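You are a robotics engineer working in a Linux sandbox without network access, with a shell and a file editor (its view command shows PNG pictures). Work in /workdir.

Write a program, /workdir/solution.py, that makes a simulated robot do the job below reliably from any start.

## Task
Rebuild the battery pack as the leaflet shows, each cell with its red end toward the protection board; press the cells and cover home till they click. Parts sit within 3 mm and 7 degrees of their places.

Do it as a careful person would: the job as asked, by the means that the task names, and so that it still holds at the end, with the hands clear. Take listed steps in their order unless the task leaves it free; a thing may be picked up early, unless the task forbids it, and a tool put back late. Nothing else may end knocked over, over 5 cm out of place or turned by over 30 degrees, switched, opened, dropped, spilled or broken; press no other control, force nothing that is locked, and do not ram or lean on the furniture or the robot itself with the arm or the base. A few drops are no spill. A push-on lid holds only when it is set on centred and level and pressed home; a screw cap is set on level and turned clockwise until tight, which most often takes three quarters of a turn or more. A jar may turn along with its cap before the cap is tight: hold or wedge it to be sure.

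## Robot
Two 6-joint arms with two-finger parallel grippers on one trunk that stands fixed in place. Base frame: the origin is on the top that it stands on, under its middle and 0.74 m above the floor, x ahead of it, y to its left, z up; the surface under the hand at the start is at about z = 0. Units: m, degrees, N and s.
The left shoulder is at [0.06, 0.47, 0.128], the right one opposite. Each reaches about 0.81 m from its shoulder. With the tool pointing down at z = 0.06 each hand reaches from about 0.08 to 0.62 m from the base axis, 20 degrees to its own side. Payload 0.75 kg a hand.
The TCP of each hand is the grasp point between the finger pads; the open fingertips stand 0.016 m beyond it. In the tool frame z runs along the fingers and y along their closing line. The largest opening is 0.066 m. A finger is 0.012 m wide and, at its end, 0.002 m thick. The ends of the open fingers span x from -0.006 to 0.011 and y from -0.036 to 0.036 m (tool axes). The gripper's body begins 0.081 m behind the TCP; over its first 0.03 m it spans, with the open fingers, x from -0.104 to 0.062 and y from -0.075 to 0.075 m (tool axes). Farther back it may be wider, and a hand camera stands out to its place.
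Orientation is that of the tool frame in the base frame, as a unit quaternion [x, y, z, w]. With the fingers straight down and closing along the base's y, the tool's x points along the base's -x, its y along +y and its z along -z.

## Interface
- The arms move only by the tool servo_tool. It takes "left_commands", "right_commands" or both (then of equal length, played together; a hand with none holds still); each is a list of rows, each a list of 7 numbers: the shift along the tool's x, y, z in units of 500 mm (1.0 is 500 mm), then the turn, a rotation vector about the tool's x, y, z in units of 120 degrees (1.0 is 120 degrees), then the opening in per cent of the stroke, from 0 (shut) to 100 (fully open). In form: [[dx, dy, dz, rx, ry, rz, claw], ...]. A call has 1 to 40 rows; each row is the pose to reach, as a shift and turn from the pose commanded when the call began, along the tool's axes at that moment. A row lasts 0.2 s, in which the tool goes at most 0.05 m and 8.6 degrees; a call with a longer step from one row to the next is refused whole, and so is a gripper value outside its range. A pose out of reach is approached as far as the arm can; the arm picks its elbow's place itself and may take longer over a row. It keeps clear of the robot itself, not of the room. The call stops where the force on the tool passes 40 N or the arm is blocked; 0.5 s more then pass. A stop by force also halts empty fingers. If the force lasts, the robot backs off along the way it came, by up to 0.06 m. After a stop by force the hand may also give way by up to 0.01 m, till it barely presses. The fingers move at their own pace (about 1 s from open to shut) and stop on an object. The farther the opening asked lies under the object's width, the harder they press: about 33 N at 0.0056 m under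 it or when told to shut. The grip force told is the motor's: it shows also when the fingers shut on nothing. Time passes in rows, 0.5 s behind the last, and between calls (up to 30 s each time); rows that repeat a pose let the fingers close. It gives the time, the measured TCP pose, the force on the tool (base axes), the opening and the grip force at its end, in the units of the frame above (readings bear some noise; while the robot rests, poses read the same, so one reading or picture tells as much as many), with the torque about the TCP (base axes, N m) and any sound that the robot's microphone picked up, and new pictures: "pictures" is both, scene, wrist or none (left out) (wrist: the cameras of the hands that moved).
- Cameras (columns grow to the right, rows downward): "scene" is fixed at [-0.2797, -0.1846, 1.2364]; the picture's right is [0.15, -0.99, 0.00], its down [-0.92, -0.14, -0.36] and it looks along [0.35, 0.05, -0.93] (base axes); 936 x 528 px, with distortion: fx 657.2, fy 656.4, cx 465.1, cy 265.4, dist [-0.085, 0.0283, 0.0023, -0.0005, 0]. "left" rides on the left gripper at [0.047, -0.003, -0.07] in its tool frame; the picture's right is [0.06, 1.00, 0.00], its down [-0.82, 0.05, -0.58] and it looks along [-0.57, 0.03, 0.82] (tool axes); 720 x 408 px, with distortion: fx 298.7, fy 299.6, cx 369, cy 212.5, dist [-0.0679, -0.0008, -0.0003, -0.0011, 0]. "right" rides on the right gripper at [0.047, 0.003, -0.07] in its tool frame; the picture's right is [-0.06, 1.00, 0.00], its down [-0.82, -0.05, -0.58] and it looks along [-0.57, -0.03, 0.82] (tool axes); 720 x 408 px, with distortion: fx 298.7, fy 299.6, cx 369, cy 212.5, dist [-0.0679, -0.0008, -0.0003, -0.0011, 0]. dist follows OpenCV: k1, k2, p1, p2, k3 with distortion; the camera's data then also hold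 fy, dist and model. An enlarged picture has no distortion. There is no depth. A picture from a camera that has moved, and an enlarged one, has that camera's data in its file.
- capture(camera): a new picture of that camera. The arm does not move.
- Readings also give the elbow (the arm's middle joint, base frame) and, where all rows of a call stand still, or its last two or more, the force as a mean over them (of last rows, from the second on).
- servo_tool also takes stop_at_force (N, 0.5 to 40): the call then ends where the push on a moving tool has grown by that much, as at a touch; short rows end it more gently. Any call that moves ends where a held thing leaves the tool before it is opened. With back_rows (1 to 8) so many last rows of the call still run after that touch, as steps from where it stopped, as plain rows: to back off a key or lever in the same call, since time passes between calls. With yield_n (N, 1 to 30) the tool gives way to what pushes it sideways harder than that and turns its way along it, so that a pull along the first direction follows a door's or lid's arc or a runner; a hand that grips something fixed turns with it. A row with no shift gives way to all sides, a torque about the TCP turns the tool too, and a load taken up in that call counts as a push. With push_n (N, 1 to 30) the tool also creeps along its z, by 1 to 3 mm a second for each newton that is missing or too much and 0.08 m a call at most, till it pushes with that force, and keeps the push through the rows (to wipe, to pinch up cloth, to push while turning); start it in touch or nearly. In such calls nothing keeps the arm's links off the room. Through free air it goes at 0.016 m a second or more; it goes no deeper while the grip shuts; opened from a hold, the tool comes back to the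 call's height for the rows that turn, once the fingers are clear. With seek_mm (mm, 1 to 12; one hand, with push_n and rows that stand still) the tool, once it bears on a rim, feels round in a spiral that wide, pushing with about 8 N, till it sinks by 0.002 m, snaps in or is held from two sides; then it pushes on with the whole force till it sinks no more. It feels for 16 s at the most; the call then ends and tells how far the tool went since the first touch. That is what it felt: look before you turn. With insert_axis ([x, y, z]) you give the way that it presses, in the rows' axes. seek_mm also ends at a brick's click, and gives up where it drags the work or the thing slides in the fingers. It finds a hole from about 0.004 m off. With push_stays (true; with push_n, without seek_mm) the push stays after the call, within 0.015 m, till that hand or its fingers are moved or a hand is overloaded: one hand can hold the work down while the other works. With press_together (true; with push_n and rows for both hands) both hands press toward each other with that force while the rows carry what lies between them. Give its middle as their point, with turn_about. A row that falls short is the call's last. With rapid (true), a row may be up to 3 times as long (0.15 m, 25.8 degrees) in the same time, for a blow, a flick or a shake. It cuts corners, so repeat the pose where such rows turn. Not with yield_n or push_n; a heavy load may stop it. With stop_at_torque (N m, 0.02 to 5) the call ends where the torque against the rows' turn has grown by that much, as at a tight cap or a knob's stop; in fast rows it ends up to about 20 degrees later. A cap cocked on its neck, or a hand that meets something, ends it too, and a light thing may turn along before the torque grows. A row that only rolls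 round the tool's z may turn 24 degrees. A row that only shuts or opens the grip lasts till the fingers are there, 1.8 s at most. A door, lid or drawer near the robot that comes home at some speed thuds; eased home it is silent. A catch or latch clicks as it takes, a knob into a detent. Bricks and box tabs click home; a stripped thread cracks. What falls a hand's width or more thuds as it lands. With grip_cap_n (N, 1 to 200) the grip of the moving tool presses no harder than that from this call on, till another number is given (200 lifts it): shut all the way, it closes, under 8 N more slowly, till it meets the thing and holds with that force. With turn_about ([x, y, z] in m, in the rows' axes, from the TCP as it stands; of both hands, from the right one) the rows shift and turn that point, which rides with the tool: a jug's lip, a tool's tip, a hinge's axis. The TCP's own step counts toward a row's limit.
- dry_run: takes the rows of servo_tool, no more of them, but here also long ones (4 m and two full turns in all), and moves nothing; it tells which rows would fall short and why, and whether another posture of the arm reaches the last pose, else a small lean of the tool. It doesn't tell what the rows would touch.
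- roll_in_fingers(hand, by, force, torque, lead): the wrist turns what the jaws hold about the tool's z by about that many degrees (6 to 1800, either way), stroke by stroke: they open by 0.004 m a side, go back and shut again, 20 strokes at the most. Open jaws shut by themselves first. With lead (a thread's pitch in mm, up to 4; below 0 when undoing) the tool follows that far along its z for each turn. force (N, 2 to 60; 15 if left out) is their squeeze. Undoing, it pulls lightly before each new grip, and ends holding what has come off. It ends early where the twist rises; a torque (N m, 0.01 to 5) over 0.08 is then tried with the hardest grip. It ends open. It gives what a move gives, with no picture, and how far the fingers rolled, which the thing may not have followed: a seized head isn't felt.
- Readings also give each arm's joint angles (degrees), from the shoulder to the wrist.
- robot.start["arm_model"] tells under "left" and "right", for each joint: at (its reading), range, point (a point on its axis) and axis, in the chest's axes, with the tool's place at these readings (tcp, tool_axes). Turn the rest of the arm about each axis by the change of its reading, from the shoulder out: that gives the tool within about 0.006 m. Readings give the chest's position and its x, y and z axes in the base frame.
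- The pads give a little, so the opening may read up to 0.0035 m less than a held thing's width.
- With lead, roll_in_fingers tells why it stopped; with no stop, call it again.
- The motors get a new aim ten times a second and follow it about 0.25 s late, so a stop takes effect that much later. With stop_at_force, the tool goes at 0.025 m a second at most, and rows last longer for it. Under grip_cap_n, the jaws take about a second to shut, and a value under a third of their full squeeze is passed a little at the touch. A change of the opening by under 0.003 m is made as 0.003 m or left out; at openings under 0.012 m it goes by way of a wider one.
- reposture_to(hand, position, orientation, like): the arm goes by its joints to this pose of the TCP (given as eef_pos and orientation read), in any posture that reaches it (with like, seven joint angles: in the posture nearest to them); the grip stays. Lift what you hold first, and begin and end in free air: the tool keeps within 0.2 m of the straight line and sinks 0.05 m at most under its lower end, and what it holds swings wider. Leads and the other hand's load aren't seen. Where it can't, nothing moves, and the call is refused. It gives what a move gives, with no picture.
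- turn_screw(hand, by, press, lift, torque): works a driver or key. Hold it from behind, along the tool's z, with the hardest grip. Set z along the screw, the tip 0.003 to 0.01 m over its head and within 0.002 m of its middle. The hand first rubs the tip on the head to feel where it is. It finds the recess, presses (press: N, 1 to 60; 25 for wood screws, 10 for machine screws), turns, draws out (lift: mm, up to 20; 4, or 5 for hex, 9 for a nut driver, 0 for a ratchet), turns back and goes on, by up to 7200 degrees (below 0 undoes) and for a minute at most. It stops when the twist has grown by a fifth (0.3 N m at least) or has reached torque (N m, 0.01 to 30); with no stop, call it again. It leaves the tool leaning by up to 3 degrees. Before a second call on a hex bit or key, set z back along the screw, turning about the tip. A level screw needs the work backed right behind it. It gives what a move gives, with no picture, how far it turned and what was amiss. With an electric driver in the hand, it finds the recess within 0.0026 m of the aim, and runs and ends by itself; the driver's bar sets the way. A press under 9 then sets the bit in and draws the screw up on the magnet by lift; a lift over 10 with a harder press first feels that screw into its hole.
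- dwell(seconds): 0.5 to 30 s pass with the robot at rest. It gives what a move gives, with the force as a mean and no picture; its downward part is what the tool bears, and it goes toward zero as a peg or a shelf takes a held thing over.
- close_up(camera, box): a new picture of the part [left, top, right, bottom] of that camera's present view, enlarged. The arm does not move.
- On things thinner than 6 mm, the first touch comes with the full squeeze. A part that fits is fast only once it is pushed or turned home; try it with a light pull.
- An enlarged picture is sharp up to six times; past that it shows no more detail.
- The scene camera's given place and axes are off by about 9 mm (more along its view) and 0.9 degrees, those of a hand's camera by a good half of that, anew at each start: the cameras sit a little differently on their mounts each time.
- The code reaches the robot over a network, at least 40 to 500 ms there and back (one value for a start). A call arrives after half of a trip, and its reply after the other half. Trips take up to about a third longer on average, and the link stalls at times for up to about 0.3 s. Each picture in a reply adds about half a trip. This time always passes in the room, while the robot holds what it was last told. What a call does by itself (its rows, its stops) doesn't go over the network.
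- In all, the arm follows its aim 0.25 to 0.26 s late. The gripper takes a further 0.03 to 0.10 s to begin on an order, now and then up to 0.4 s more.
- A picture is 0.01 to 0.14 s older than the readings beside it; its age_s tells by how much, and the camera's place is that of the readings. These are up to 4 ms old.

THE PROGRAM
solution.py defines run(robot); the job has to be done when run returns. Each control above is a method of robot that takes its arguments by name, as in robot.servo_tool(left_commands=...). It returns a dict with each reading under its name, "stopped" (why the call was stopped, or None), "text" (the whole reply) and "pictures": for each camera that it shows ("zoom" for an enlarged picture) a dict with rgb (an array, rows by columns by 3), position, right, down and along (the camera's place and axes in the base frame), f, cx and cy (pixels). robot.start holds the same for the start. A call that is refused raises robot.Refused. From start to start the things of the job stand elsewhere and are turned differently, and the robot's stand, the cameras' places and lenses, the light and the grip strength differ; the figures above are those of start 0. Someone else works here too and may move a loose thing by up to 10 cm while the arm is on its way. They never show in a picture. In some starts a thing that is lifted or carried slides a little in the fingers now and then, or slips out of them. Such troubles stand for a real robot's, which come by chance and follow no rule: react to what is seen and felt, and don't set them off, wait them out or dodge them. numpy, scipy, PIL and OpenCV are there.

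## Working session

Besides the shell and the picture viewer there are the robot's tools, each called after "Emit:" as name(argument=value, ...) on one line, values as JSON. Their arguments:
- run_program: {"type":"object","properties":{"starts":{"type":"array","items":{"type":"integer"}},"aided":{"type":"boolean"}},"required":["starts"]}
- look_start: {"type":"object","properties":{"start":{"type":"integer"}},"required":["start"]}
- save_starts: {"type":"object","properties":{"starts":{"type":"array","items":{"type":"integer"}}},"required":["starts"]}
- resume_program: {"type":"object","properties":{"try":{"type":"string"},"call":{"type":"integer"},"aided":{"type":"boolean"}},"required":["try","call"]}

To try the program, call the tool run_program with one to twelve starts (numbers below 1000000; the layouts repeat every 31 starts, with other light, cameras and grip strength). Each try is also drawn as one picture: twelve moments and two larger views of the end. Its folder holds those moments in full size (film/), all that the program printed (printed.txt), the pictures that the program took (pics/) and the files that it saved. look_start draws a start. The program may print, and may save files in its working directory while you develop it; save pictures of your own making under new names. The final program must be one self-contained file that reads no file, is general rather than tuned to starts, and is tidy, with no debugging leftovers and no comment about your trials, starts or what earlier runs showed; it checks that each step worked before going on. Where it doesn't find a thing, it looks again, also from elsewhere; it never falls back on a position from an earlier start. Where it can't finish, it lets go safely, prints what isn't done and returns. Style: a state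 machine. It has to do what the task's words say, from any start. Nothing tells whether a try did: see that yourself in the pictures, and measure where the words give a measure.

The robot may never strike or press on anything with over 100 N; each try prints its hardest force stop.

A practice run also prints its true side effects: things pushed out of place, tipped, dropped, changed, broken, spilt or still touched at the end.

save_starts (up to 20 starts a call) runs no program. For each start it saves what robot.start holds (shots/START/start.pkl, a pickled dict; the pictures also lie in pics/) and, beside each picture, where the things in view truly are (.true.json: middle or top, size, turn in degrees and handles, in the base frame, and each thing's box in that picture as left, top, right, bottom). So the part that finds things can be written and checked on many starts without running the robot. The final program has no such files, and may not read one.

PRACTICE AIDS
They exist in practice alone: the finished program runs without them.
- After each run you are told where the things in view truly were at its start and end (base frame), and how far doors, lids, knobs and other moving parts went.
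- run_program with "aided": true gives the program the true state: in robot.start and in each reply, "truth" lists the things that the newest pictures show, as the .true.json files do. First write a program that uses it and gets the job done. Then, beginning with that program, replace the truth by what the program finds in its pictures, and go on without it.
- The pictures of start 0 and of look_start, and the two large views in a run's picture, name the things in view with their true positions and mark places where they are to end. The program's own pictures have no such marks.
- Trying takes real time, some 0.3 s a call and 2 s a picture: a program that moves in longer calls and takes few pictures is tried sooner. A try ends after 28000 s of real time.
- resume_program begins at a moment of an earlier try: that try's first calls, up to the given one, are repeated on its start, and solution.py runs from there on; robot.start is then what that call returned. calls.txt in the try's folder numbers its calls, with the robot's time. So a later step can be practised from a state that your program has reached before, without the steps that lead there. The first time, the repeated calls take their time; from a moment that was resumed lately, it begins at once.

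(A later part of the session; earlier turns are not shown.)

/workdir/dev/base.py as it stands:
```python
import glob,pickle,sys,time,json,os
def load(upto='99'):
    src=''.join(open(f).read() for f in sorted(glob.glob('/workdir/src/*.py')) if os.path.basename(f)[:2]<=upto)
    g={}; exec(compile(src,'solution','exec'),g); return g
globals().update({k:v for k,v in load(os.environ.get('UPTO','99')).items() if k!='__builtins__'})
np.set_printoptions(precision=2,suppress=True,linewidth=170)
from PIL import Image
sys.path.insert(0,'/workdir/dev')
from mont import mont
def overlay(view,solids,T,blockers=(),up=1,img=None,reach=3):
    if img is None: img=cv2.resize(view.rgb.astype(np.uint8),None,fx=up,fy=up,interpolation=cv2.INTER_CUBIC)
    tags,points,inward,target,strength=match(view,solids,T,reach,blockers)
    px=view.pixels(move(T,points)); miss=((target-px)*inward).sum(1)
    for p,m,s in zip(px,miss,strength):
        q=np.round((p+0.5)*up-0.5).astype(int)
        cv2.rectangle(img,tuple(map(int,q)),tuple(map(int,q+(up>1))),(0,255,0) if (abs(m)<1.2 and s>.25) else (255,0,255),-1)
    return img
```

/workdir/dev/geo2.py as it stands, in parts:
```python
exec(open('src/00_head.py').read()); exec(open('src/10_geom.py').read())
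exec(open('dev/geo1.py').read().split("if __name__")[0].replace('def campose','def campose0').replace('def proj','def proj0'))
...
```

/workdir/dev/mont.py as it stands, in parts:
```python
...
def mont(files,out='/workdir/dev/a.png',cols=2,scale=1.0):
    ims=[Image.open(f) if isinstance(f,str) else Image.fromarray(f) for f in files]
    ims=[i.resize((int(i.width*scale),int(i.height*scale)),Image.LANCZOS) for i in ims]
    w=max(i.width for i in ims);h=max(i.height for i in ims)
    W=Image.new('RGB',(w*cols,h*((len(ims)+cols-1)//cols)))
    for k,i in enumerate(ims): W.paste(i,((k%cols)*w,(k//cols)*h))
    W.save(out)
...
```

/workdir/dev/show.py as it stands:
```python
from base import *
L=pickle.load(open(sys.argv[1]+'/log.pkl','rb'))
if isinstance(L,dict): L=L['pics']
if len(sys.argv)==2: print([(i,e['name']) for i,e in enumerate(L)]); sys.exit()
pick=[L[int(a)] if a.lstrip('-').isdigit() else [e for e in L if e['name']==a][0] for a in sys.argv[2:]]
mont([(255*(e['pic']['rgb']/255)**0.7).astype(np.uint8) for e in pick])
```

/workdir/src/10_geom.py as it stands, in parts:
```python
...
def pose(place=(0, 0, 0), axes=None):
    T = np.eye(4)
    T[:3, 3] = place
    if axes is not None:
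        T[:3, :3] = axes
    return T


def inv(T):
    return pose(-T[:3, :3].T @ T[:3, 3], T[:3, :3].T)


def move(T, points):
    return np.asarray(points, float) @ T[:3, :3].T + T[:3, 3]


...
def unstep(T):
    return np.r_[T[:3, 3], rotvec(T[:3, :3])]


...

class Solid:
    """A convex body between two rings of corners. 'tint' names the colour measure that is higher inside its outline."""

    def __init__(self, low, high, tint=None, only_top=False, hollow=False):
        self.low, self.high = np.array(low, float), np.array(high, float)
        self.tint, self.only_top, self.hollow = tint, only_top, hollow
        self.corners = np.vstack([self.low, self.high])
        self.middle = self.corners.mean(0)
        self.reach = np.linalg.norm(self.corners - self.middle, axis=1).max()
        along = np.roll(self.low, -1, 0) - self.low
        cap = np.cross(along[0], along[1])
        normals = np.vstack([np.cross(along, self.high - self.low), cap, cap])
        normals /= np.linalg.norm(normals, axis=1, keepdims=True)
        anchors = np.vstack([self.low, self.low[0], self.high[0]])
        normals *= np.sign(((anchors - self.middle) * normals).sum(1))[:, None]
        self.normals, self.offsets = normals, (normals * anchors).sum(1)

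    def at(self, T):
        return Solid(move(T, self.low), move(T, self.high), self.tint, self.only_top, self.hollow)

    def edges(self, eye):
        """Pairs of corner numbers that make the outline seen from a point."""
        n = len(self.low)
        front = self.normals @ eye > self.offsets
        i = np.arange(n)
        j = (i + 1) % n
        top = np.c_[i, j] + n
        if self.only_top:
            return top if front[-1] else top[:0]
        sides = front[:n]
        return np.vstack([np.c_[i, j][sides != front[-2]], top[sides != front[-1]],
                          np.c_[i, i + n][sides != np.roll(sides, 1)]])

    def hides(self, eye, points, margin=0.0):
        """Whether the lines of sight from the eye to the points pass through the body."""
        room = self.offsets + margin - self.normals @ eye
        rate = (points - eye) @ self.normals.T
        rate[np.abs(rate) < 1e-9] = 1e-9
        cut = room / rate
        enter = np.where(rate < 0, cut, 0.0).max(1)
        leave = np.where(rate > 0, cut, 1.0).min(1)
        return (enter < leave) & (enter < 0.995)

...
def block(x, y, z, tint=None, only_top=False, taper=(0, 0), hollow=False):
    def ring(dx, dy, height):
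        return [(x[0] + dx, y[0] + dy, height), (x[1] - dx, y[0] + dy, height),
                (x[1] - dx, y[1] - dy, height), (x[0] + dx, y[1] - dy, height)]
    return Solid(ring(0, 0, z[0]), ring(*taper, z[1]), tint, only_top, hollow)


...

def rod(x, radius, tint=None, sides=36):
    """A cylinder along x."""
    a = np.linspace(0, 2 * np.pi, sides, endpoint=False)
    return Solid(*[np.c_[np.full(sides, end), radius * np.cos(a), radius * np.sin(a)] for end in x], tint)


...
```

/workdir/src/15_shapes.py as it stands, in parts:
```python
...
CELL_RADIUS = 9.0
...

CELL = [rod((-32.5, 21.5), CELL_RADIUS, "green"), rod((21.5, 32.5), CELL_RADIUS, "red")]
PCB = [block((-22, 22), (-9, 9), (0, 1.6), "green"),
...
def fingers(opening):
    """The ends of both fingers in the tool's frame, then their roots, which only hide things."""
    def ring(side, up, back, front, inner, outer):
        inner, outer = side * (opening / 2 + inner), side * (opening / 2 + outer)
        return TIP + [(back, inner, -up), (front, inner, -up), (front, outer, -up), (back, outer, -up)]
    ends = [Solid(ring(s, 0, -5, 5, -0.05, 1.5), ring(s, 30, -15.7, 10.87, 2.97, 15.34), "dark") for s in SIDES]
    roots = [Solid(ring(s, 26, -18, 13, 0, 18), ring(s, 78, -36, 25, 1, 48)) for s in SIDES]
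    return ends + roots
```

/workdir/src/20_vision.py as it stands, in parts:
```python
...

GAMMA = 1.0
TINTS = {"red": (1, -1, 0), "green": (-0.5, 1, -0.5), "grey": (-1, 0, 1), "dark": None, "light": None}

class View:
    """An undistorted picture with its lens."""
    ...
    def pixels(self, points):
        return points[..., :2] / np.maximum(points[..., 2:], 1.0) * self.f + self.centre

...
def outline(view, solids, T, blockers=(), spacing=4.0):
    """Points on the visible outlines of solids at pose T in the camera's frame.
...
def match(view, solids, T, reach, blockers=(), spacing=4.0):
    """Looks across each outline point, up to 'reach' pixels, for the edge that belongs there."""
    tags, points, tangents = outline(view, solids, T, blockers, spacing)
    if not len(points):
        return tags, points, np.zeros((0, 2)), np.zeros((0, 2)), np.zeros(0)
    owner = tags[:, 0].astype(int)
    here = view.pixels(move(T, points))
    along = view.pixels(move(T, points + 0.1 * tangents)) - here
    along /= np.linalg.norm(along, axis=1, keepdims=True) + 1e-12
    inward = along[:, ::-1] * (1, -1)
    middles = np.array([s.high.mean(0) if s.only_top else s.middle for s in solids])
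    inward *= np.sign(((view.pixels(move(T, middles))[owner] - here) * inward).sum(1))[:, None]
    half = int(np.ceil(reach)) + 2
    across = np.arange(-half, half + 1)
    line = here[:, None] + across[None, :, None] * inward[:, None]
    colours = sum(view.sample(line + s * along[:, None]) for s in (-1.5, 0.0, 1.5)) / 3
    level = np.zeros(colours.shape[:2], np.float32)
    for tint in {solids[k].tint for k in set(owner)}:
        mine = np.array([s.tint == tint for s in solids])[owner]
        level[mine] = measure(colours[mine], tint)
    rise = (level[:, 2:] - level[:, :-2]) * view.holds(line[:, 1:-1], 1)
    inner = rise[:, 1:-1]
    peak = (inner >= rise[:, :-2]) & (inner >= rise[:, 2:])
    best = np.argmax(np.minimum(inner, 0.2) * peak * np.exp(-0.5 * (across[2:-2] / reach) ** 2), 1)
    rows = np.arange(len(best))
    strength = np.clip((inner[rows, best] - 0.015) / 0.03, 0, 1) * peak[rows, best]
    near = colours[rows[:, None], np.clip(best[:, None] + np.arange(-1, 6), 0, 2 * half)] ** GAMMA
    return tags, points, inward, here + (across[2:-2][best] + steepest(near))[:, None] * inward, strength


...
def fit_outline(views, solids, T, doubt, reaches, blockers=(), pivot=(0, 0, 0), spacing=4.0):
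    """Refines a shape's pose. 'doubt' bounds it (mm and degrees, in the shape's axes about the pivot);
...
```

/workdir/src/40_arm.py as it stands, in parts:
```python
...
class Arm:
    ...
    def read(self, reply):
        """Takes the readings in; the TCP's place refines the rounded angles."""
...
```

```bash
cd /workdir; cat dev/xlib2.py dev/exp5.py
```

```text
import pickle,re
np.set_printoptions(precision=2,suppress=True,linewidth=160)
LOG=[]
def xt(r): return [l for l in r['text'].split('\n') if not re.match(r'(left|right)_(eef_pos|orientation|ft_force|moment|gripper_width|finger_force|joint angles|elbow|mean force):|time:|chest |(left|right) joints allow',l)]
_send=Arm.send
def send(s,aims,**o):
    w=_send(s,aims,**o)
    if xt(s.reply) or not w: print('   !',s.side,s.reply['stopped'],xt(s.reply))
    return w
Arm.send=send
_look=Arm.look
def look(s,points=None,name=''):
    v=_look(s,points); p=dict(rgb=v.rgb.astype(np.uint8),f=v.f,cx=v.centre[0],cy=v.centre[1],position=v.told[:3,3]/1e3,right=v.told[:3,0],down=v.told[:3,1],along=v.told[:3,2])
    LOG.append(dict(name=name,side=s.side,pic=p,q=s.q,w=s.width,tool=s.tool(),mount=s.mount))
    return v
Arm.look=look
def around(T,solids,m):
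    P=np.vstack([s.corners for s in solids]); lo,hi=P.min(0)-(m,m,0),P.max(0)+(m,m,0)
    return move(T,block(*np.c_[lo,hi]).corners)
DOWN=np.diag([-1.,1,-1])
def hand(p,yaw,pitch=0,lean=0):
    R=turn(EZ,yaw)@turn(EY,pitch)@turn(EX,lean)@DOWN
    return pose(np.array(p,float)-R@TIP,R)
def goto(A,T):
    q=A.solve(T)
    if A.chain.room(q)<1: print('skip',T[:3,3],q); return False
    A.follow(A.sweep(A.q,q)); return True
def true_pose(t,Bw):
    yaw=t['yaw']-(90 if 'protection' in t['name'] else 0); z=t['centre'][2]*1e3
    if 'protection' in t['name']: z-=10
    if 'cover' in t['name']: z-=9
    return Bw@pose((t['centre'][0]*1e3,t['centre'][1]*1e3,z),turn(EZ,yaw))
def shell_fit(A,v,wide,solids=None,extra=()):
    solids=solids or JIG+FITTINGS
    C=A.camera(); ray=C[:3,:3]@np.array([0,-.4,1]); p=C[:3,3]+ray*(15-C[2,3])/ray[2]; piv=np.r_[np.clip(p[0],-110,110),0,15]
    T=inv(C); bl=A.blinds()+list(extra)
    if wide:
        T=slide(v,solids,T,(wide,wide),(-4,0,4),np.linspace(-wide/2,wide/2,5),3.0,bl,piv)
        return fit_outline([v],solids,T,[15]*3+[5]*3,[8,8,6,4,2,1,1],bl,piv,5)
    return fit_outline([v],solids,T,[2]*3+[.6]*3,[3,2,1.5,1,1],bl,piv,4)
def calibrate(A,cal):
    g=A.sign; views=[]
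    yaw=0 if g>0 else 180
    for k,(x,z,y,p,l) in enumerate(((70,90,yaw,0,0),(70,60,yaw,0,-15*g),(20,55,yaw,-18,0),(95,60,yaw,12,8*g),(30,60,yaw+180,0,0))):
        if not goto(A,hand((g*x,0,z),y,p,l)): continue
        v=A.look(name=f'cal{k}'); views.append(v); before=inv(A.camera())
        f=shell_fit(A,v,30 if k==0 else 12)
        print(A.side,'cal',k,f'{f.support:.2f}',f.count,unstep(inv(before@f.hinge)@f.T@f.hinge)/DEGREES)
        if f.good(.55): cal.add(A,f)
        if k in (0,3):
            F=fingers(A.width); G=inv(A.mount)
            if k==0: G=slide(v,F,G,(13.5,13.5),(0,),np.arange(-14,14.1,2),1.5,pivot=TIP)
            ff=fit_outline(views,F,G,[5,5,5,.3,.3,.5],[3,2,1,.7],pivot=TIP,spacing=2); cal.tips[A]=move(ff.T,TIP); print('  tips',ff.support,cal.tips[A])
        cal.solve()
    print('  x',cal.x,'\n  res',np.abs(cal.misses(cal.x)[30:]).max())
def setup(robot):
    tr=robot.start['truth']; tray=[t for t in tr if 'tray' in t['name']][0]['centre']
    Bw=inv(pose((tray[0]*1e3-105,tray[1]*1e3-375,0),turn(EZ,-90)))
    arms=[Arm(robot,s) for s in ('right','left')]; cal=Calibration(arms,Bw)
    for A in arms:
        A.follow(A.line(Bw@pose((-30,0,30))@inv(Bw)@A.tool(),20)); park(A)
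    return arms,cal,Bw,tr
def park(A): goto(A,A.base@pose((270,-A.sign*480,250),DOWN))
def err(A,goal): return move(A.tool(),TIP)-move(goal,TIP)
def sight(A,name,T,solids,hold,extra,pts):
    v=A.look(pts,name=name)
    h=fit_outline([v],solids,inv(A.mount)@hold,[2,1,2,2,5,2],[2,1.5,1,.7],A.blinds(),spacing=4); hold=A.mount@h.T
    f=shell_fit(A,v,0,JIG+FITTINGS+extra,[s.at(h.T) for s in solids]); S=A.camera()@f.T
    now=inv(f.T)@h.T
    print(name,f'f{v.f:.0f} hold {h.support:.2f} {h.count} shell {f.support:.2f} {f.count}',unstep(inv(f.hinge)@S@f.hinge)/DEGREES,'part',now[:3,3]-T[:3,3],'inhand',hold[:3,3],hold[:3,0])
    return hold,S
def press(A,p,name,yaw,opening,loads):
    A.opening=opening; T=hand(np.add(p,(0,0,8)),yaw); A.follow(A.line(raised(T,8))); A.follow(A.line(T,4)); ok=A.settle(T); T=raised(T,-8)
    A.follow(A.line(T,3)); print(name,'touch',ok,err(A,T),A.force,A.width); a0=A.aim.copy(); A.heard=''
    for F in loads:
        ok=A.send([a0+A.bear(F)]*3); print('   push',F,err(A,T),A.force)
        if not ok or abs(A.force[2])>35 or 'click' in A.heard: break
    if ok: A.send([a0]*2)
    A.follow(A.line(raised(A.tool(),15)))
def pick(A,name,T,solids,G,opening):
    A.opening=min(66,opening+16); goto(A,raised(G(T),42)); v=A.look(around(T,solids,12),name=name+'over'); C=A.camera()
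    T0=slide(v,solids,inv(C)@T,(8,8),(-4,0,4),(-4,0,4),2,A.blinds())
    f=fit_outline([v],solids,T0,[6,6,6,.5 if solids is CELL else 2,6,6],[4,3,2,1,.7],A.blinds(),spacing=4); T1=C@f.T
    print(name,f'f{v.f:.0f} {f.support:.2f}',f.count,T1[:3,3],T1[:3,3]-T[:3,3],T1[:3,0])
    A.opening=opening; goal=G(T1)
    A.follow(A.line(raised(goal,20))); print('   settle',A.settle(raised(goal,20),1,3),err(A,raised(goal,20))); A.follow(A.line(raised(goal,4),5)); A.follow(A.line(goal,5));  print('   down',err(A,goal),A.settle(goal,1.5,1,2,2),err(A,goal))
    hold=inv(A.tool())@T1; A.grip(0); print('   width',A.width,'hold',hold[:3,3]); A.follow(A.line(raised(A.tool(),50)))
    return hold
def run(robot):
    try: go(robot)
    finally: pickle.dump(LOG,open('log.pkl','wb'))
def go(robot):
    arms,cal,Bw,tr=setup(robot); A=arms[0]
    goto(A,hand((250,0,180),90)); calibrate(A,cal)
    def grasp(height,flipto):
        def G(T):
            yaw=heading(T[:3,0]); c=[hand(T[:3,3]+EZ*height,yaw+f) for f in (0,180)]
            return min(c,key=lambda H:abs(A.solve(H)[5]-flipto))
        return G
    P=true_pose([t for t in tr if 'protection' in t['name']][0],Bw)
    hold=pick(A,'pcb',P,PCB,grasp(9,30),24)
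    T=min((PCB_SEAT,PCB_SEAT@pose(axes=turn(EZ,180))),key=lambda T:abs(A.solve(T@inv(hold))[5]-40))
    goto(A,raised(T@inv(hold),45)); A.follow(A.line(raised(T@inv(hold),19)))
    hold,S=sight(A,'pcbhover',T,PCB,hold,[],around(raised(T,10),PCB,22)); goal=S@T@inv(hold)
    for dz in (9,7): A.follow(A.line(raised(goal,dz),4)); print('   ',dz,err(A,goal),A.settle(raised(goal,dz),.6),err(A,goal))
    A.follow(A.line(raised(goal,-3),3)); print('   laid',err(A,goal),A.force)
    A.grip(20); A.follow(A.line(raised(A.tool(),30))); A.look(around(T,PCB,10),name='pcbdone')
    extra=[s.at(PCB_SEAT) for s in PCB]
    cells=sorted([true_pose(t,Bw) for t in tr if t['name']=='green cell'],key=lambda T:-T[0,3])
    for i,(Cc,(sx,sy)) in enumerate(zip(cells[:3],((56,15),(-13,15),(56,-15)))):
        T=pose((sx,sy,26))
        def G(Cc):
            c=[hand(Cc[:3,3]-EZ*5,heading(Cc[:3,0])+f) for f in (0,180)]
            return max(c,key=lambda H:min(A.chain.room(A.solve(H)),60)+min(60,A.chain.room(A.solve(T@inv(pose(Cc[:3,3],turn(EZ,heading(Cc[:3,0]))))@H))))
        hold=pick(A,f'cell{i}',Cc,CELL,G,30)
        def unroll(hold):
            x=hold[:3,0]; y=unit(np.cross(-EZ,x)); return pose(hold[:3,3],np.c_[x,y,np.cross(x,y)])
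        hold=unroll(hold); d=-1
        def at(dx,z,tilt,S=np.eye(4)): return S@pose((sx+d*dx,sy,z),turn(EY,d*tilt))@inv(hold)
        goto(A,at(-1.5,75,8)); A.follow(A.line(at(-1.5,52,8)))
        hold,S=sight(A,f'cell{i}hover',T,CELL,hold,extra,around(raised(T,24),CELL,14)); hold=unroll(hold)
        if i==0: A.look(move(A.tool()@hold,[(20,-10,0),(36,10,0),(20,0,9)]),name='redzoom'); A.look(move(A.tool()@hold,[(-20,-10,0),(-36,10,0),(-20,0,9)]),name='greenzoom')
        print('   settle',A.settle(at(-1.5,49,8,S),.9,2),err(A,at(-1.5,49,8,S)))
        for k,(dx,z,tilt) in enumerate(((-1.5,41.5,8),(5,41.5,8),(4,35,0),(.5,28,0))):
            g=at(dx,z,tilt,S); A.follow(A.line(g,3))
            if k==0: A.settle(g,1.5,1,2,2)
            print('   P',k,(inv(S)@A.tool()@hold)[:3,3]-(sx,sy,0),A.force)
        A.look(around(T,CELL,14),name=f'cell{i}laid'); A.grip(26); A.follow(A.line(raised(A.tool(),22))); A.look(around(T,CELL,14),name=f'cell{i}free')
        press(A,move(S,(sx,sy,37.5)),f'cell{i}',heading(A.tool()[:3,0])+180,9,(5,9,13,17,21,25,29,33))
        A.grip(40); A.look(around(T,CELL,14),name=f'cell{i}done'); A.follow(A.line(raised(A.tool(),25)))
        extra+=[s.at(T) for s in CELL]
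    K=true_pose([t for t in tr if 'cover' in t['name']][0],Bw)
    A.opening=66; goto(A,hand((0,0,62),0)); v=A.look(name='precover'); f=shell_fit(A,v,0,JIG+FITTINGS+extra); S=A.camera()@f.T; print('precover',f.support,unstep(S)/DEGREES)
    hold=pick(A,'cover',K,COVER,lambda T:hand(T[:3,3]+EZ*6,heading(T[:3,0])),66)
    T=COVER_SEAT; goto(A,raised(T@inv(hold),45)); A.follow(A.line(raised(T@inv(hold),26)))
    hold,_=sight(A,'coverhover',T,COVER,hold,extra,None); goal=S@T@inv(hold)
    for dz in (22,14,9): A.follow(A.line(raised(goal,dz),4)); print('   ',dz,err(A,goal),A.settle(raised(goal,dz),.6,1.5,.5),err(A,goal),gap(A.tool(),goal)[1],A.force)
    for dz in (6,3,0,-3): A.follow(A.line(raised(goal,dz),3)); print('   ',dz,err(A,goal),A.force)
    A.look(name='coverlaid'); A.grip(66); A.follow(A.line(raised(A.tool(),35))); A.look(name='coverfree')
    for x in (0,80,-40):
        press(A,move(S,(x,0,39)),f'cover{x}',0,20,(5,9,13,17,21,25,29,33))
    A.grip(66); goto(A,hand((150,-10,70),180,0)); A.look(name='coverend'); goto(A,hand((250,0,180),90)); park(A)
```

```bash
cd /workdir; cat runs/013_start2/printed.txt | cut -c1-220; ls runs; cd dev; python show.py ../runs/013_start2; cat mont.py; cat ../shots/0/pics/000_scene.true.json | head -60
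```

```text
right cal 0 0.96 574 [ 2.48  0.2   1.04  0.29 -1.17  0.26]
  tips 0.7851851851851852 [ -1.41 -11.66  95.37]
right cal 1 0.89 579 [ 0.64 -0.38 -0.55 -0.1   0.18 -0.03]
right cal 2 0.93 765 [-0.17 -0.45  0.7   0.61  0.16  0.2 ]
right cal 3 0.93 523 [-0.09  0.24 -0.25  0.66 -0.   -0.24]
  tips 0.8547794117647058 [ -1.41 -11.71  95.34]
right cal 4 0.89 537 [-1.68  0.47 -0.08  0.61  0.58 -0.04]
  x [-0.11 -0.62  0.18 -0.02 -0.   -0.14 -0.23 -0.24  0.29  0.95 -0.63 -0.33  1.85 -1.69  1.12  0.07 -0.04 -0.09  0.    0.    0.    0.    0.    0.    0.    0.
  0.    0.    0.    0.  ] 
  res 1.6530837046863387
pcb f695 1.00 176 [234.91  14.34  -1.22] [-0.09  1.34 -1.22] [0.23 0.97 0.  ]
   settle True [ 0.07 -0.49  1.5 ]
   down [ 0.98 -0.73 -0.43] True [ 0.98 -0.73 -0.43]
   width 7.7 hold [ 2.49  1.15 24.56]
pcbhover f417 hold 0.95 77 shell 0.83 565 [-0.03  0.56  0.43 -0.32  0.1  -0.  ] part [-1.97 -0.37 22.46] inhand [ 3.46  0.1  22.91] [-1.   -0.01  0.02]
    9 [-0.25  1.14  8.45] True [ 0.3  -0.21  9.82]
    7 [ 0.62 -0.83  6.67] False [0.33 0.6  6.69]
   laid [-0.09  0.41 -0.35] [1.5 1.1 9.7]
cell0 f530 0.74 191 [151.1  -82.5   13.12] [ 1.1  -0.5  -1.88] [-1.    0.    0.04]
   settle True [0.25 0.17 0.01]
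   down [ 0.57 -0.28 -0.07] True [ 0.57 -0.28 -0.07]
   width 16.9 hold [ 3.56  0.27 10.93]
cell0hover f348 hold 0.90 135 shell 0.81 347 [-0.55  0.02 -0.02  0.53  0.39 -0.05] part [ 2.07  0.51 30.9 ] inhand [4.66 0.25 7.59] [ 1.    0.   -0.06]
   settle True [ 0.45 -0.28 -1.06]
   P 0 [ 1.99 -0.28 40.25] [-2.9 -6.  -0.2]
   P 1 [-1.35  0.05 41.88] [ -4.4 -10.1   0.3]
   P 2 [ 0.1   1.25 35.11] [ 2.3 -0.1  0.5]
   P 3 [-0.06  1.93 33.76] [-1.5 -6.1  7.7]
cell0 touch True [-0.43  0.93  2.79] [-0.2 -0.7  4.3] 9.9
   push 5 [-0.71  0.2   0.67] [-1.33 -1.5   6.52]
   push 9 [-0.7   0.2   0.57] [-0.31  0.1   8.77]
   ! right None ['heard: snap']
   push 13 [-0.42 -0.08 -4.01] [0.55 1.43 6.8 ]
   push 17 [ 0.13  0.02 -4.42] [0.55 1.38 9.67]
   push 21 [ 1.45  0.34 -4.62] [ 0.05  0.04 13.56]
   push 25 [ 1.7  0.3 -4.7] [-0.65 -1.76 16.41]
   push 29 [ 1.45  0.3  -4.99] [ 1.3   1.9  20.88]
   push 33 [ 1.45  0.2  -5.01] [ 0.3  -0.15 22.02]
cell1 f514 0.83 184 [ 92.08 -93.12  12.77] [ 0.08  2.88 -1.23] [ 0.07  0.99 -0.09]
   settle True [ 0.63 -0.66 -0.87]
   down [-0.14  0.46  1.23] True [-0.09  0.44  0.74]
   width 16.9 hold [ 3.43 -0.12 11.74]
cell1hover f386 hold 0.67 134 shell 0.92 478 [ 0.2   0.17  0.33  0.13 -0.36  0.17] part [ 2.44 -0.25 23.77] inhand [ 3.44  0.13 10.37] [-0.99 -0.01  0.1 ]
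   settle True [-0.13  0.49  0.04]
   P 0 [ 2.09 -0.17 42.32] [ 5.8 12.3 -1.1]
   P 1 [-0.9   0.83 45.33] [ -6.8 -18.6   2.6]
   P 2 [ 1.63  3.08 35.98] [4.  3.3 3.6]
   P 3 [ 1.73  1.47 30.26] [-1.7 -8.1  8.7]
cell1 touch False [ 0.24 -0.25  0.58] [0.9 2.2 1.7] 9.9
   push 5 [ 0.31 -0.03 -0.22] [1.56 0.79 5.19]
   push 9 [ 0.44 -0.25 -1.32] [-0.06 -1.58  6.25]
   ! right None ['heard: snap']
   push 13 [ 0.39 -0.2  -4.22] [ 1.11 -0.73  6.68]
   push 17 [ 0.48 -0.02 -4.64] [-1.33 -5.38 10.65]
   push 21 [ 0.47 -0.02 -4.63] [ 0.85 -0.99 12.7 ]
   push 25 [ 0.45 -0.01 -4.74] [ 2.72  3.46 17.09]
   push 29 [ 0.44 -0.04 -4.73] [ 1.29 -0.43 18.02]
   push 33 [ 0.35 -0.14 -4.83] [ 1.33 -0.43 20.28]
cell2 f509 0.87 188 [  34.19 -100.88   13.25] [ 0.19  1.12 -0.75] [-0.7  -0.71  0.04]
   settle True [-0.58 -0.69 -0.39]
   down [1.49 0.44 1.05] True [-0.11  0.99  0.24]
   width 16.9 hold [ 3.61 -0.75 11.24]
cell2hover f360 hold 0.78 143 shell 0.70 429 [-0.8   0.06 -0.41  0.51  0.16 -0.09] part [ 0.77  0.75 32.19] inhand [ 3.85 -0.27  9.61] [ 1.    0.01 -0.05]
   settle True [-0.32  0.23  0.48]
   P 0 [ 1.04  0.92 41.2 ] [ 0.2 -0.2  1.7]
   P 1 [-1.4  -0.25 38.76] [-2.8 -9.1  1.1]
   P 2 [-0.32  0.85 32.92] [ 1.4  2.7 -1.2]
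   P 3 [-0.67  0.86 31.86] [-0.3 -1.3  1.8]
cell2 touch True [-1.96  1.94  3.11] [0.3 1.3 2.6] 9.9
   push 5 [-1.57  0.56  1.32] [-0.82  1.29  5.33]
   push 9 [-1.18  0.17 -0.59] [-0.82  0.86  6.  ]
   push 13 [-1.29  0.48 -1.7 ] [0.4  2.81 7.55]
   ! right None ['heard: snap']
   push 17 [-0.41  0.23 -3.7 ] [0.02 1.57 8.62]
   push 21 [ 0.25  0.28 -3.88] [-1.06 -1.21 13.75]
   push 25 [ 0.7   0.38 -4.07] [-0.42  1.04 15.67]
   push 29 [ 0.96  0.44 -4.07] [ 0.35  0.84 18.07]
   push 33 [ 0.93  0.47 -4.28] [-0.05  0.68 21.44]
precover 0.9052132701421801 [-0.21 -0.02 -0.1   0.03  0.3   0.42]
cover f306 0.55 520 [ 79.08 101.43   6.43] [-1.92  1.43  1.43] [ 1.   -0.05 -0.04]
   settle True [0.82 0.15 0.41]
   down [ 0.08 -0.4  -0.58] True [ 0.08 -0.4  -0.58]
   width 56.5 hold [ 3.11  0.41 21.42]
coverhover f228 hold 0.74 621 shell 0.00 0 [-0.  0.  0.  0.  0.  0.] part [ 2.36 -0.47 24.41] inhand [ 0.76 -0.09 23.91] [-1.    0.01  0.01]
    22 [ 0.56 -0.33 20.99] True [ 0.11 -0.21 23.3 ] 0.14427635488571036 [-0.5 -0.5 -3.6]
    14 [-0.78  1.78 15.96] True [ 0.04 -0.06 13.73] 0.30695562769034584 [ 2.8  6.4 -1.6]
    9 [ 0.93 -1.57  8.8 ] True [-0.02  0.02  9.32] 0.289006858851992 [-4.4 -8.1 -0.7]
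    6 [-1.55  1.    7.95] [0.1 2.7 4.9]
    3 [-0.46  0.4   3.56] [0.9 3.5 5. ]
    0 [-0.11  0.43  0.77] [1.4 2.9 6. ]
    -3 [-0.14  0.45  0.67] [ 1.4 -0.2  8.7]
cover0 touch False [-0.02  1.3   0.63] [1.  1.4 5.4] 19.599999999999998
   push 5 [-0.06  1.41  0.62] [-2.02 -2.35  7.17]
   push 9 [-0.15  1.51  0.53] [ 0.9   2.02 11.07]
   push 13 [-0.1   1.53  0.44] [ 0.35  1.77 13.71]
   ! right None ['heard: snap']
   push 17 [ 0.05  1.71 -0.44] [ 0.7   2.43 16.5 ]
   push 21 [ 0.05  1.61 -0.44] [ 1.14  3.07 18.91]
   push 25 [ 0.04  1.72 -0.45] [ 0.33  1.75 21.81]
   push 29 [ 0.04  1.72 -0.45] [ 1.48  3.1  25.05]
   push 33 [ 0.04  1.71 -0.55] [ 1.25  2.92 27.99]
cover80 touch True [-0.45  1.44  2.1 ] [1.3 0.5 1.9] 19.599999999999998
   push 5 [ 1.32  1.27 -0.01] [0.66 0.44 3.43]
   push 9 [ 1.31  1.27 -0.05] [ 0.86 -0.68  8.36]
   push 13 [ 1.29  1.25 -0.14] [ 0.68 -0.37 11.47]
   push 17 [ 1.25  1.18 -0.1 ] [ 1.72  1.18 15.41]
   push 21 [ 1.24  1.19 -0.14] [ 1.31  0.07 17.25]
   push 25 [ 1.24  1.18 -0.23] [ 0.42 -1.19 18.35]
   push 29 [ 1.26  1.14 -0.22] [ 0.4  -1.43 18.76]
   push 33 [ 1.26  1.14 -0.22] [ 0.19 -1.54 22.41]
cover-40 touch True [ 3.    2.96 -0.31] [-2.2 -5.3  0.7] 19.599999999999998
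   push 5 [ 2.77  3.07 -0.62] [-3.1  -7.14  5.16]
   push 9 [ 2.75  3.14 -0.62] [ 0.36  1.34 10.1 ]
   push 13 [ 2.79  3.12 -0.59] [ 0.56 -0.03 13.34]
   push 17 [ 2.75  3.14 -0.7 ] [ 1.24  1.91 17.66]
   push 21 [ 2.72  3.15 -0.68] [ 0.48  0.46 18.4 ]
   push 25 [ 2.75  3.18 -0.66] [ 0.74  1.03 21.24]
   push 29 [ 2.72  3.15 -0.68] [-2.72 -5.89 21.88]
   push 33 [ 2.72  3.15 -0.68] [-0.04 -0.15 26.89]
003_start5
004_start5
005_start5
006_start2
006_start20
006_start7
007_start2
008_start27
009_start10
010_start2
011_start2
012_start2
013_start2
[(0, 'cal0'), (1, 'cal1'), (2, 'cal2'), (3, 'cal3'), (4, 'cal4'), (5, 'pcbover'), (6, 'pcbhover'), (7, 'pcbdone'), (8, 'cell0over'), (9, 'cell0hover'), (10, 'redzoom'), (11, 'greenzoom'), (12, 'cell0laid'), (13, 'cell0free'), (14, 'cell0done'), (15, 'cell1over'), (16, 'cell1hover'), (17, 'cell1laid'), (18, 'cell1free'), (19, 'cell1done'), (20, 'cell2over'), (21, 'cell2hover'), (22, 'cell2laid'), (23, 'cell2free'), (24, 'cell2done'), (25, 'precover'), (26, 'coverover'), (27, 'coverhover'), (28, 'coverlaid'), (29, 'coverfree'), (30, 'coverend')]
import sys
from PIL import Image
def mont(files,out='/workdir/dev/a.png',cols=2,scale=1.0):
    ims=[Image.open(f) if isinstance(f,str) else Image.fromarray(f) for f in files]
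    ims=[i.resize((int(i.width*scale),int(i.height*scale)),Image.LANCZOS) for i in ims]
    w=max(i.width for i in ims);h=max(i.height for i in ims)
    W=Image.new('RGB',(w*cols,h*((len(ims)+cols-1)//cols)))
    for k,i in enumerate(ims): W.paste(i,((k%cols)*w,(k//cols)*h))
    W.save(out)
if __name__=='__main__':
    mont(sys.argv[3:],cols=int(sys.argv[1]),scale=float(sys.argv[2]))
{"time_s": 0.0, "things": [{"name": "green protection board", "centre": [0.252, -0.32, 0.01], "size": [0.018, 0.044, 0.02], "yaw": -17.0, "tilt": 0, "foot_top_z": [0.0, 0.02], "box": [558, 235, 581, 250]}, {"name": "green cell", "centre": [0.073, 0.076, 0.009], "size": [0.065, 0.018, 0.018], "yaw": 100.0, "tilt": 166, "foot_top_z": [-0.002, 0.02], "box": [356, 290, 377, 300]}, {"name": "green cell", "centre": [0.151, 0.0, 0.015], "size": [0.065, 0.018, 0.018], "yaw": 90.0, "tilt": 0, "foot_top_z": [0.005, 0.024], "box": [388, 256, 421, 270]}, {"name": "green cell", "centre": [0.118, -0.096, 0.014], "size": [0.065, 0.018, 0.018], "yaw": -117.0, "tilt": 11, "foot_top_z": [0.003, 0.025], "box": [434, 273, 466, 298]}, {"name": "green cell", "centre": [0.026, -0.185, 0.009], "size": [0.065, 0.018, 0.018], "yaw": 71.0, "tilt": 42, "foot_top_z": [-0.004, 0.022], "box": [471, 326, 505, 350]}, {"name": "green cell", "centre": [0.233, 0.13, 0.015], "size": [0.065, 0.018, 0.018], "yaw": 90.0, "tilt": 0, "foot_top_z": [0.005, 0.024], "box": [333, 210, 366, 224]}, {"name": "green cell", "centre": [0.308, 0.13, 0.015], "size": [0.065, 0.018, 0.018], "yaw": -90.0, "tilt": 0, "foot_top_z": [0.005, 0.024], "box": [342, 178, 374, 191]}, {"name": "battery cover", "centre": [0.321, -0.07, 0.014], "size": [0.242, 0.058, 0.018], "yaw": -90.0, "tilt": 0, "foot_top_z": [0.005, 0.023], "box": [393, 170, 513, 214]},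 {"name": "battery shell", "centre": [0.233, -0.05, 0.019], "size": [0.272, 0.084, 0.027], "yaw": -90.0, "tilt": 0, "foot_top_z": [0.005, 0.032], "box": [367, 202, 506, 259]}, {"name": "beige kit board", "centre": [0.233, -0.05, 0.006], "size": [0.44, 0.24, 0.011], "yaw": -90.0, "tilt": 0, "foot_top_z": [0.0, 0.011], "box": [320, 165, 550, 303]}, {"name": "battery leaflet", "centre": [0.482, -0.051, 0.133], "size": [0.42, 0.193, 0.265], "yaw": -93.0, "tilt": 0, "foot_top_z": [0.0, 0.265], "box": [350, 10, 575, 184]}, {"name": "grey tray", "centre": [0.338, 0.325, 0.02], "size": [0.27, 0.19, 0.04], "yaw": -90.0, "tilt": 0, "foot_top_z": [0.0, 0.04], "box": [201, 108, 343, 210]}, {"name": "yellow cloth", "centre": [0.346, 0.346, 0.023], "corners": [[0.27, 0.45, 0.005], [0.318, 0.247, 0.023], [0.367, 0.235, 0.005], [0.339, 0.456, 0.03]], "top_z": 0.057, "own_corners": [[0.367, 0.235, 0.005], [0.377, 0.349, 0.005], [0.267, 0.422, 0.005], [0.401, 0.314, 0.005]], "lies_open": 0.21, "box": [230, 122, 319, 175]}]}
```

View /workdir/start0/pics/000_scene.png

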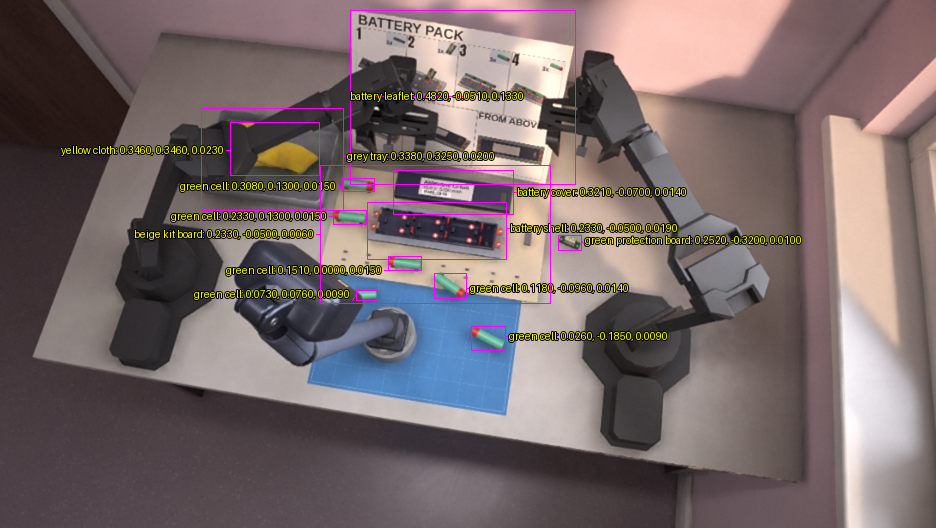

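```bash
cd /workdir/dev; python show.py ../runs/013_start2 cell0over cell0hover redzoom greenzoom cell0laid cell0free
```

```text
(no output)
```

View /workdir/dev/a.png

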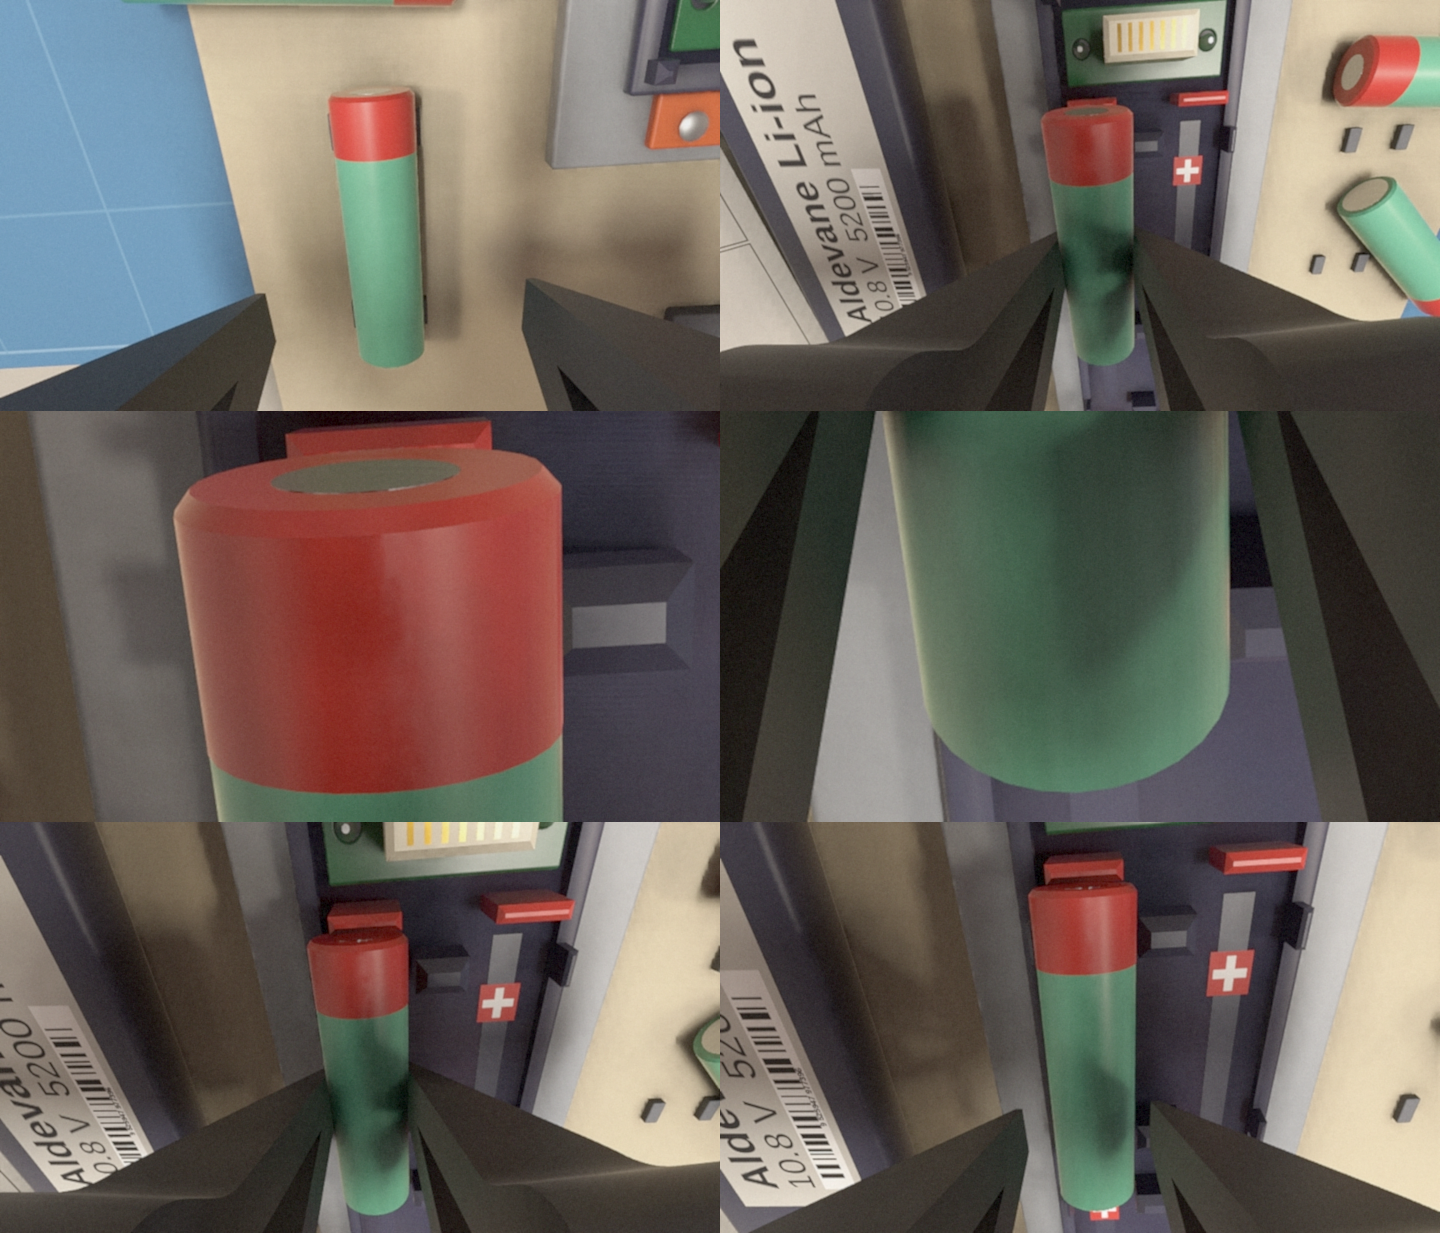

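```bash
cd /workdir; python - <<'EOF'
import re
s=open('src/10_geom.py').read()
a=s.index('class Solid:'); b=s.index('    def hides(')
s=s[:a]+'''class Solid:
    """A convex body made of rings of corners. 'tint' names the colour measure that is higher inside its outline."""

    def __init__(self, rings, tint=None, only_top=False, hollow=False):
        self.rings = rings = np.array(rings, float)
        self.tint, self.only_top, self.hollow = tint, only_top, hollow
        self.corners = rings.reshape(-1, 3)
        self.middle = self.corners.mean(0)
        self.reach = np.linalg.norm(self.corners - self.middle, axis=1).max()
        along = np.roll(rings[:-1], -1, 1) - rings[:-1]
        cap = np.cross(along[0, 0], along[0, 1])
        normals = np.vstack([cap, *np.cross(along, rings[1:] - rings[:-1]), cap])
        normals /= np.linalg.norm(normals, axis=1, keepdims=True)
        anchors = np.vstack([rings[0, 0], *rings[:-1], rings[-1, 0]])
        normals *= np.sign(((anchors - self.middle) * normals).sum(1))[:, None]
        self.normals, self.offsets = normals, (normals * anchors).sum(1)

    def at(self, T):
        return Solid(move(T, self.rings), self.tint, self.only_top, self.hollow)

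    def edges(self, eye):
        """Pairs of corner numbers that make the outline seen from a point."""
        number = np.arange(len(self.corners)).reshape(self.rings.shape[:2])
        round_about = np.stack([number, np.roll(number, -1, 1)], -1)
        front = self.normals @ eye > self.offsets
        if self.only_top:
            return round_about[-1] if front[-1] else round_about[-1, :0]
        sides = front[1:-1].reshape(number[1:].shape)
        bands = np.vstack([np.full_like(sides[0], front[0]), sides, np.full_like(sides[0], front[-1])])
        lengthwise = np.stack([number[:-1], number[1:]], -1)
        return np.vstack([round_about[bands[1:] != bands[:-1]], lengthwise[sides != np.roll(sides, 1, 1)]])

'''+s[b:]
s=s.replace("return Solid(ring(0, 0, z[0]), ring(*taper, z[1]), tint, only_top, hollow)","return Solid([ring(0, 0, z[0]), ring(*taper, z[1])], tint, only_top, hollow)")
a=s.index('def rod('); 
s=s[:a]+'''def rod(profile, tint=None, sides=36):
    """A turned body along x, from pairs of x and radius."""
    a = np.linspace(0, 2 * np.pi, sides, endpoint=False)
    return Solid([np.c_[np.full(sides, x), r * np.cos(a), r * np.sin(a)] for x, r in profile], tint)


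def post(x, y, z, radius, tint=None, only_top=False, sides=20):
    """A cylinder along z."""
    a = np.linspace(0, 2 * np.pi, sides, endpoint=False)
    return Solid([np.c_[x + radius * np.cos(a), y + radius * np.sin(a), np.full(sides, end)] for end in z],
                 tint, only_top)
'''
open('src/10_geom.py','w').write(s)
s=open('src/15_shapes.py').read()
s=s.replace('CELL = [rod((-32.5, 21.5), CELL_RADIUS, "green"), rod((21.5, 32.5), CELL_RADIUS, "red")]','CELL = [rod([(-32.5, 8), (-31.5, 9), (21.5, 9)], "green"), rod([(21.5, 9), (31.5, 9), (32.5, 8)], "red")]')
s=s.replace('Solid(ring(s, 0, -5, 5, -0.05, 1.5), ring(s, 30, -15.7, 10.87, 2.97, 15.34), "dark")','Solid([ring(s, 0, -5, 5, -0.05, 1.5), ring(s, 30, -15.7, 10.87, 2.97, 15.34)], "dark")').replace('Solid(ring(s, 26, -18, 13, 0, 18), ring(s, 78, -36, 25, 1, 48))','Solid([ring(s, 26, -18, 13, 0, 18), ring(s, 78, -36, 25, 1, 48)])')
open('src/15_shapes.py','w').write(s)
s=open('src/20_vision.py').read()
s=s.replace('s.high.mean(0)','s.rings[-1].mean(0)').replace('GAMMA = 1.0\n','').replace(' ** GAMMA','')
open('src/20_vision.py','w').write(s)
EOF
cat > dev/t12.py <<'EOF'
from base import *
L=pickle.load(open('../runs/013_start2/log.pkl','rb')); D={e['name']:e for e in L}
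def blinds(e): return [s.at(inv(e['mount'])) for s in fingers(e['w'])]
e=D['cell0hover']; vs=[View(D[n]['pic']) for n in ('cell0hover','redzoom','greenzoom')]
# zoom views: rays share the camera frame?
for v in vs: print(v.f,v.centre,unstep(inv(vs[0].told)@v.told))
hold=pose((4.6,0.25,8),np.diag([1.,-1,-1]))
for ch,L2,rc,xc in ((0.01,32.5,9,21.5),(1,32.5,9,21.5),(.8,32.5,9,21.5),(1.2,32.5,9,21.5),(1,32.5,9.1,21.5),(1,32.5,9,22.5),(1,32.5,9,21),(1,32.5,9,22)):
    C=[rod([(-L2,9-ch),(-L2+ch,9),(xc,9)],'green'),rod([(xc,rc),(L2-ch,rc),(L2,rc-ch)],'red')]
    f=fit_outline(vs,C,inv(e['mount'])@hold,[3,2,4,1,6,3],[3,2,1,.6,.4,.3],blinds(e),spacing=3)
    H=e['mount']@f.T; res=[]
    for v in vs:
        tags,points,inward,target,strength=match(v,C,f.T,6,blinds(e)); miss=((target-v.pixels(move(f.T,points)))*inward).sum(1)
        res.append(np.median(np.abs(miss[strength>.3])))
    print(ch,L2,rc,xc,f.support,H[:3,3],H[:3,0],np.array(res))
    if ch==1 and rc==9 and xc==21.5: mont([overlay(v,C,f.T,blinds(e),reach=6) for v in vs])
EOF
cd dev; python t12.py
```

```text
348.3 [382.2 286.4] [0. 0. 0. 0. 0. 0.]
1472.5 [432.9 804. ] [ 0.   -0.05  0.09  0.    0.    0.  ]
1779.8 [347.4 -24.6] [-0.   -0.18  0.13  0.    0.    0.  ]
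0.01 32.5 9 21.5 0.7629796839729119 [4.44 0.24 7.75] [ 1.    0.   -0.05] [0.5 0.5 1. ]
1 32.5 9 21.5 0.6888633754305397 [4.39 0.18 7.3 ] [ 1.    0.   -0.04] [0.52 0.5  0.75]
0.8 32.5 9 21.5 0.7625570776255708 [4.61 0.18 7.08] [ 1.    0.01 -0.05] [0.47 1.37 0.65]
1.2 32.5 9 21.5 0.6589595375722543 [4.37 0.21 7.22] [ 1.    0.   -0.04] [0.53 0.49 0.69]
1 32.5 9.1 21.5 0.738831615120275 [4.77 0.18 6.74] [ 1.   -0.   -0.05] [0.61 0.62 0.83]
1 32.5 9 22.5 0.5981838819523269 [4.89 0.06 5.59] [ 1.    0.   -0.09] [1.02 0.5  0.9 ]
1 32.5 9 21 0.7659817351598174 [4.81 0.23 7.11] [ 1.    0.   -0.03] [0.56 0.5  0.67]
1 32.5 9 22 0.65 [4.88 0.12 6.06] [ 1.    0.   -0.07] [0.79 0.5  0.89]
```

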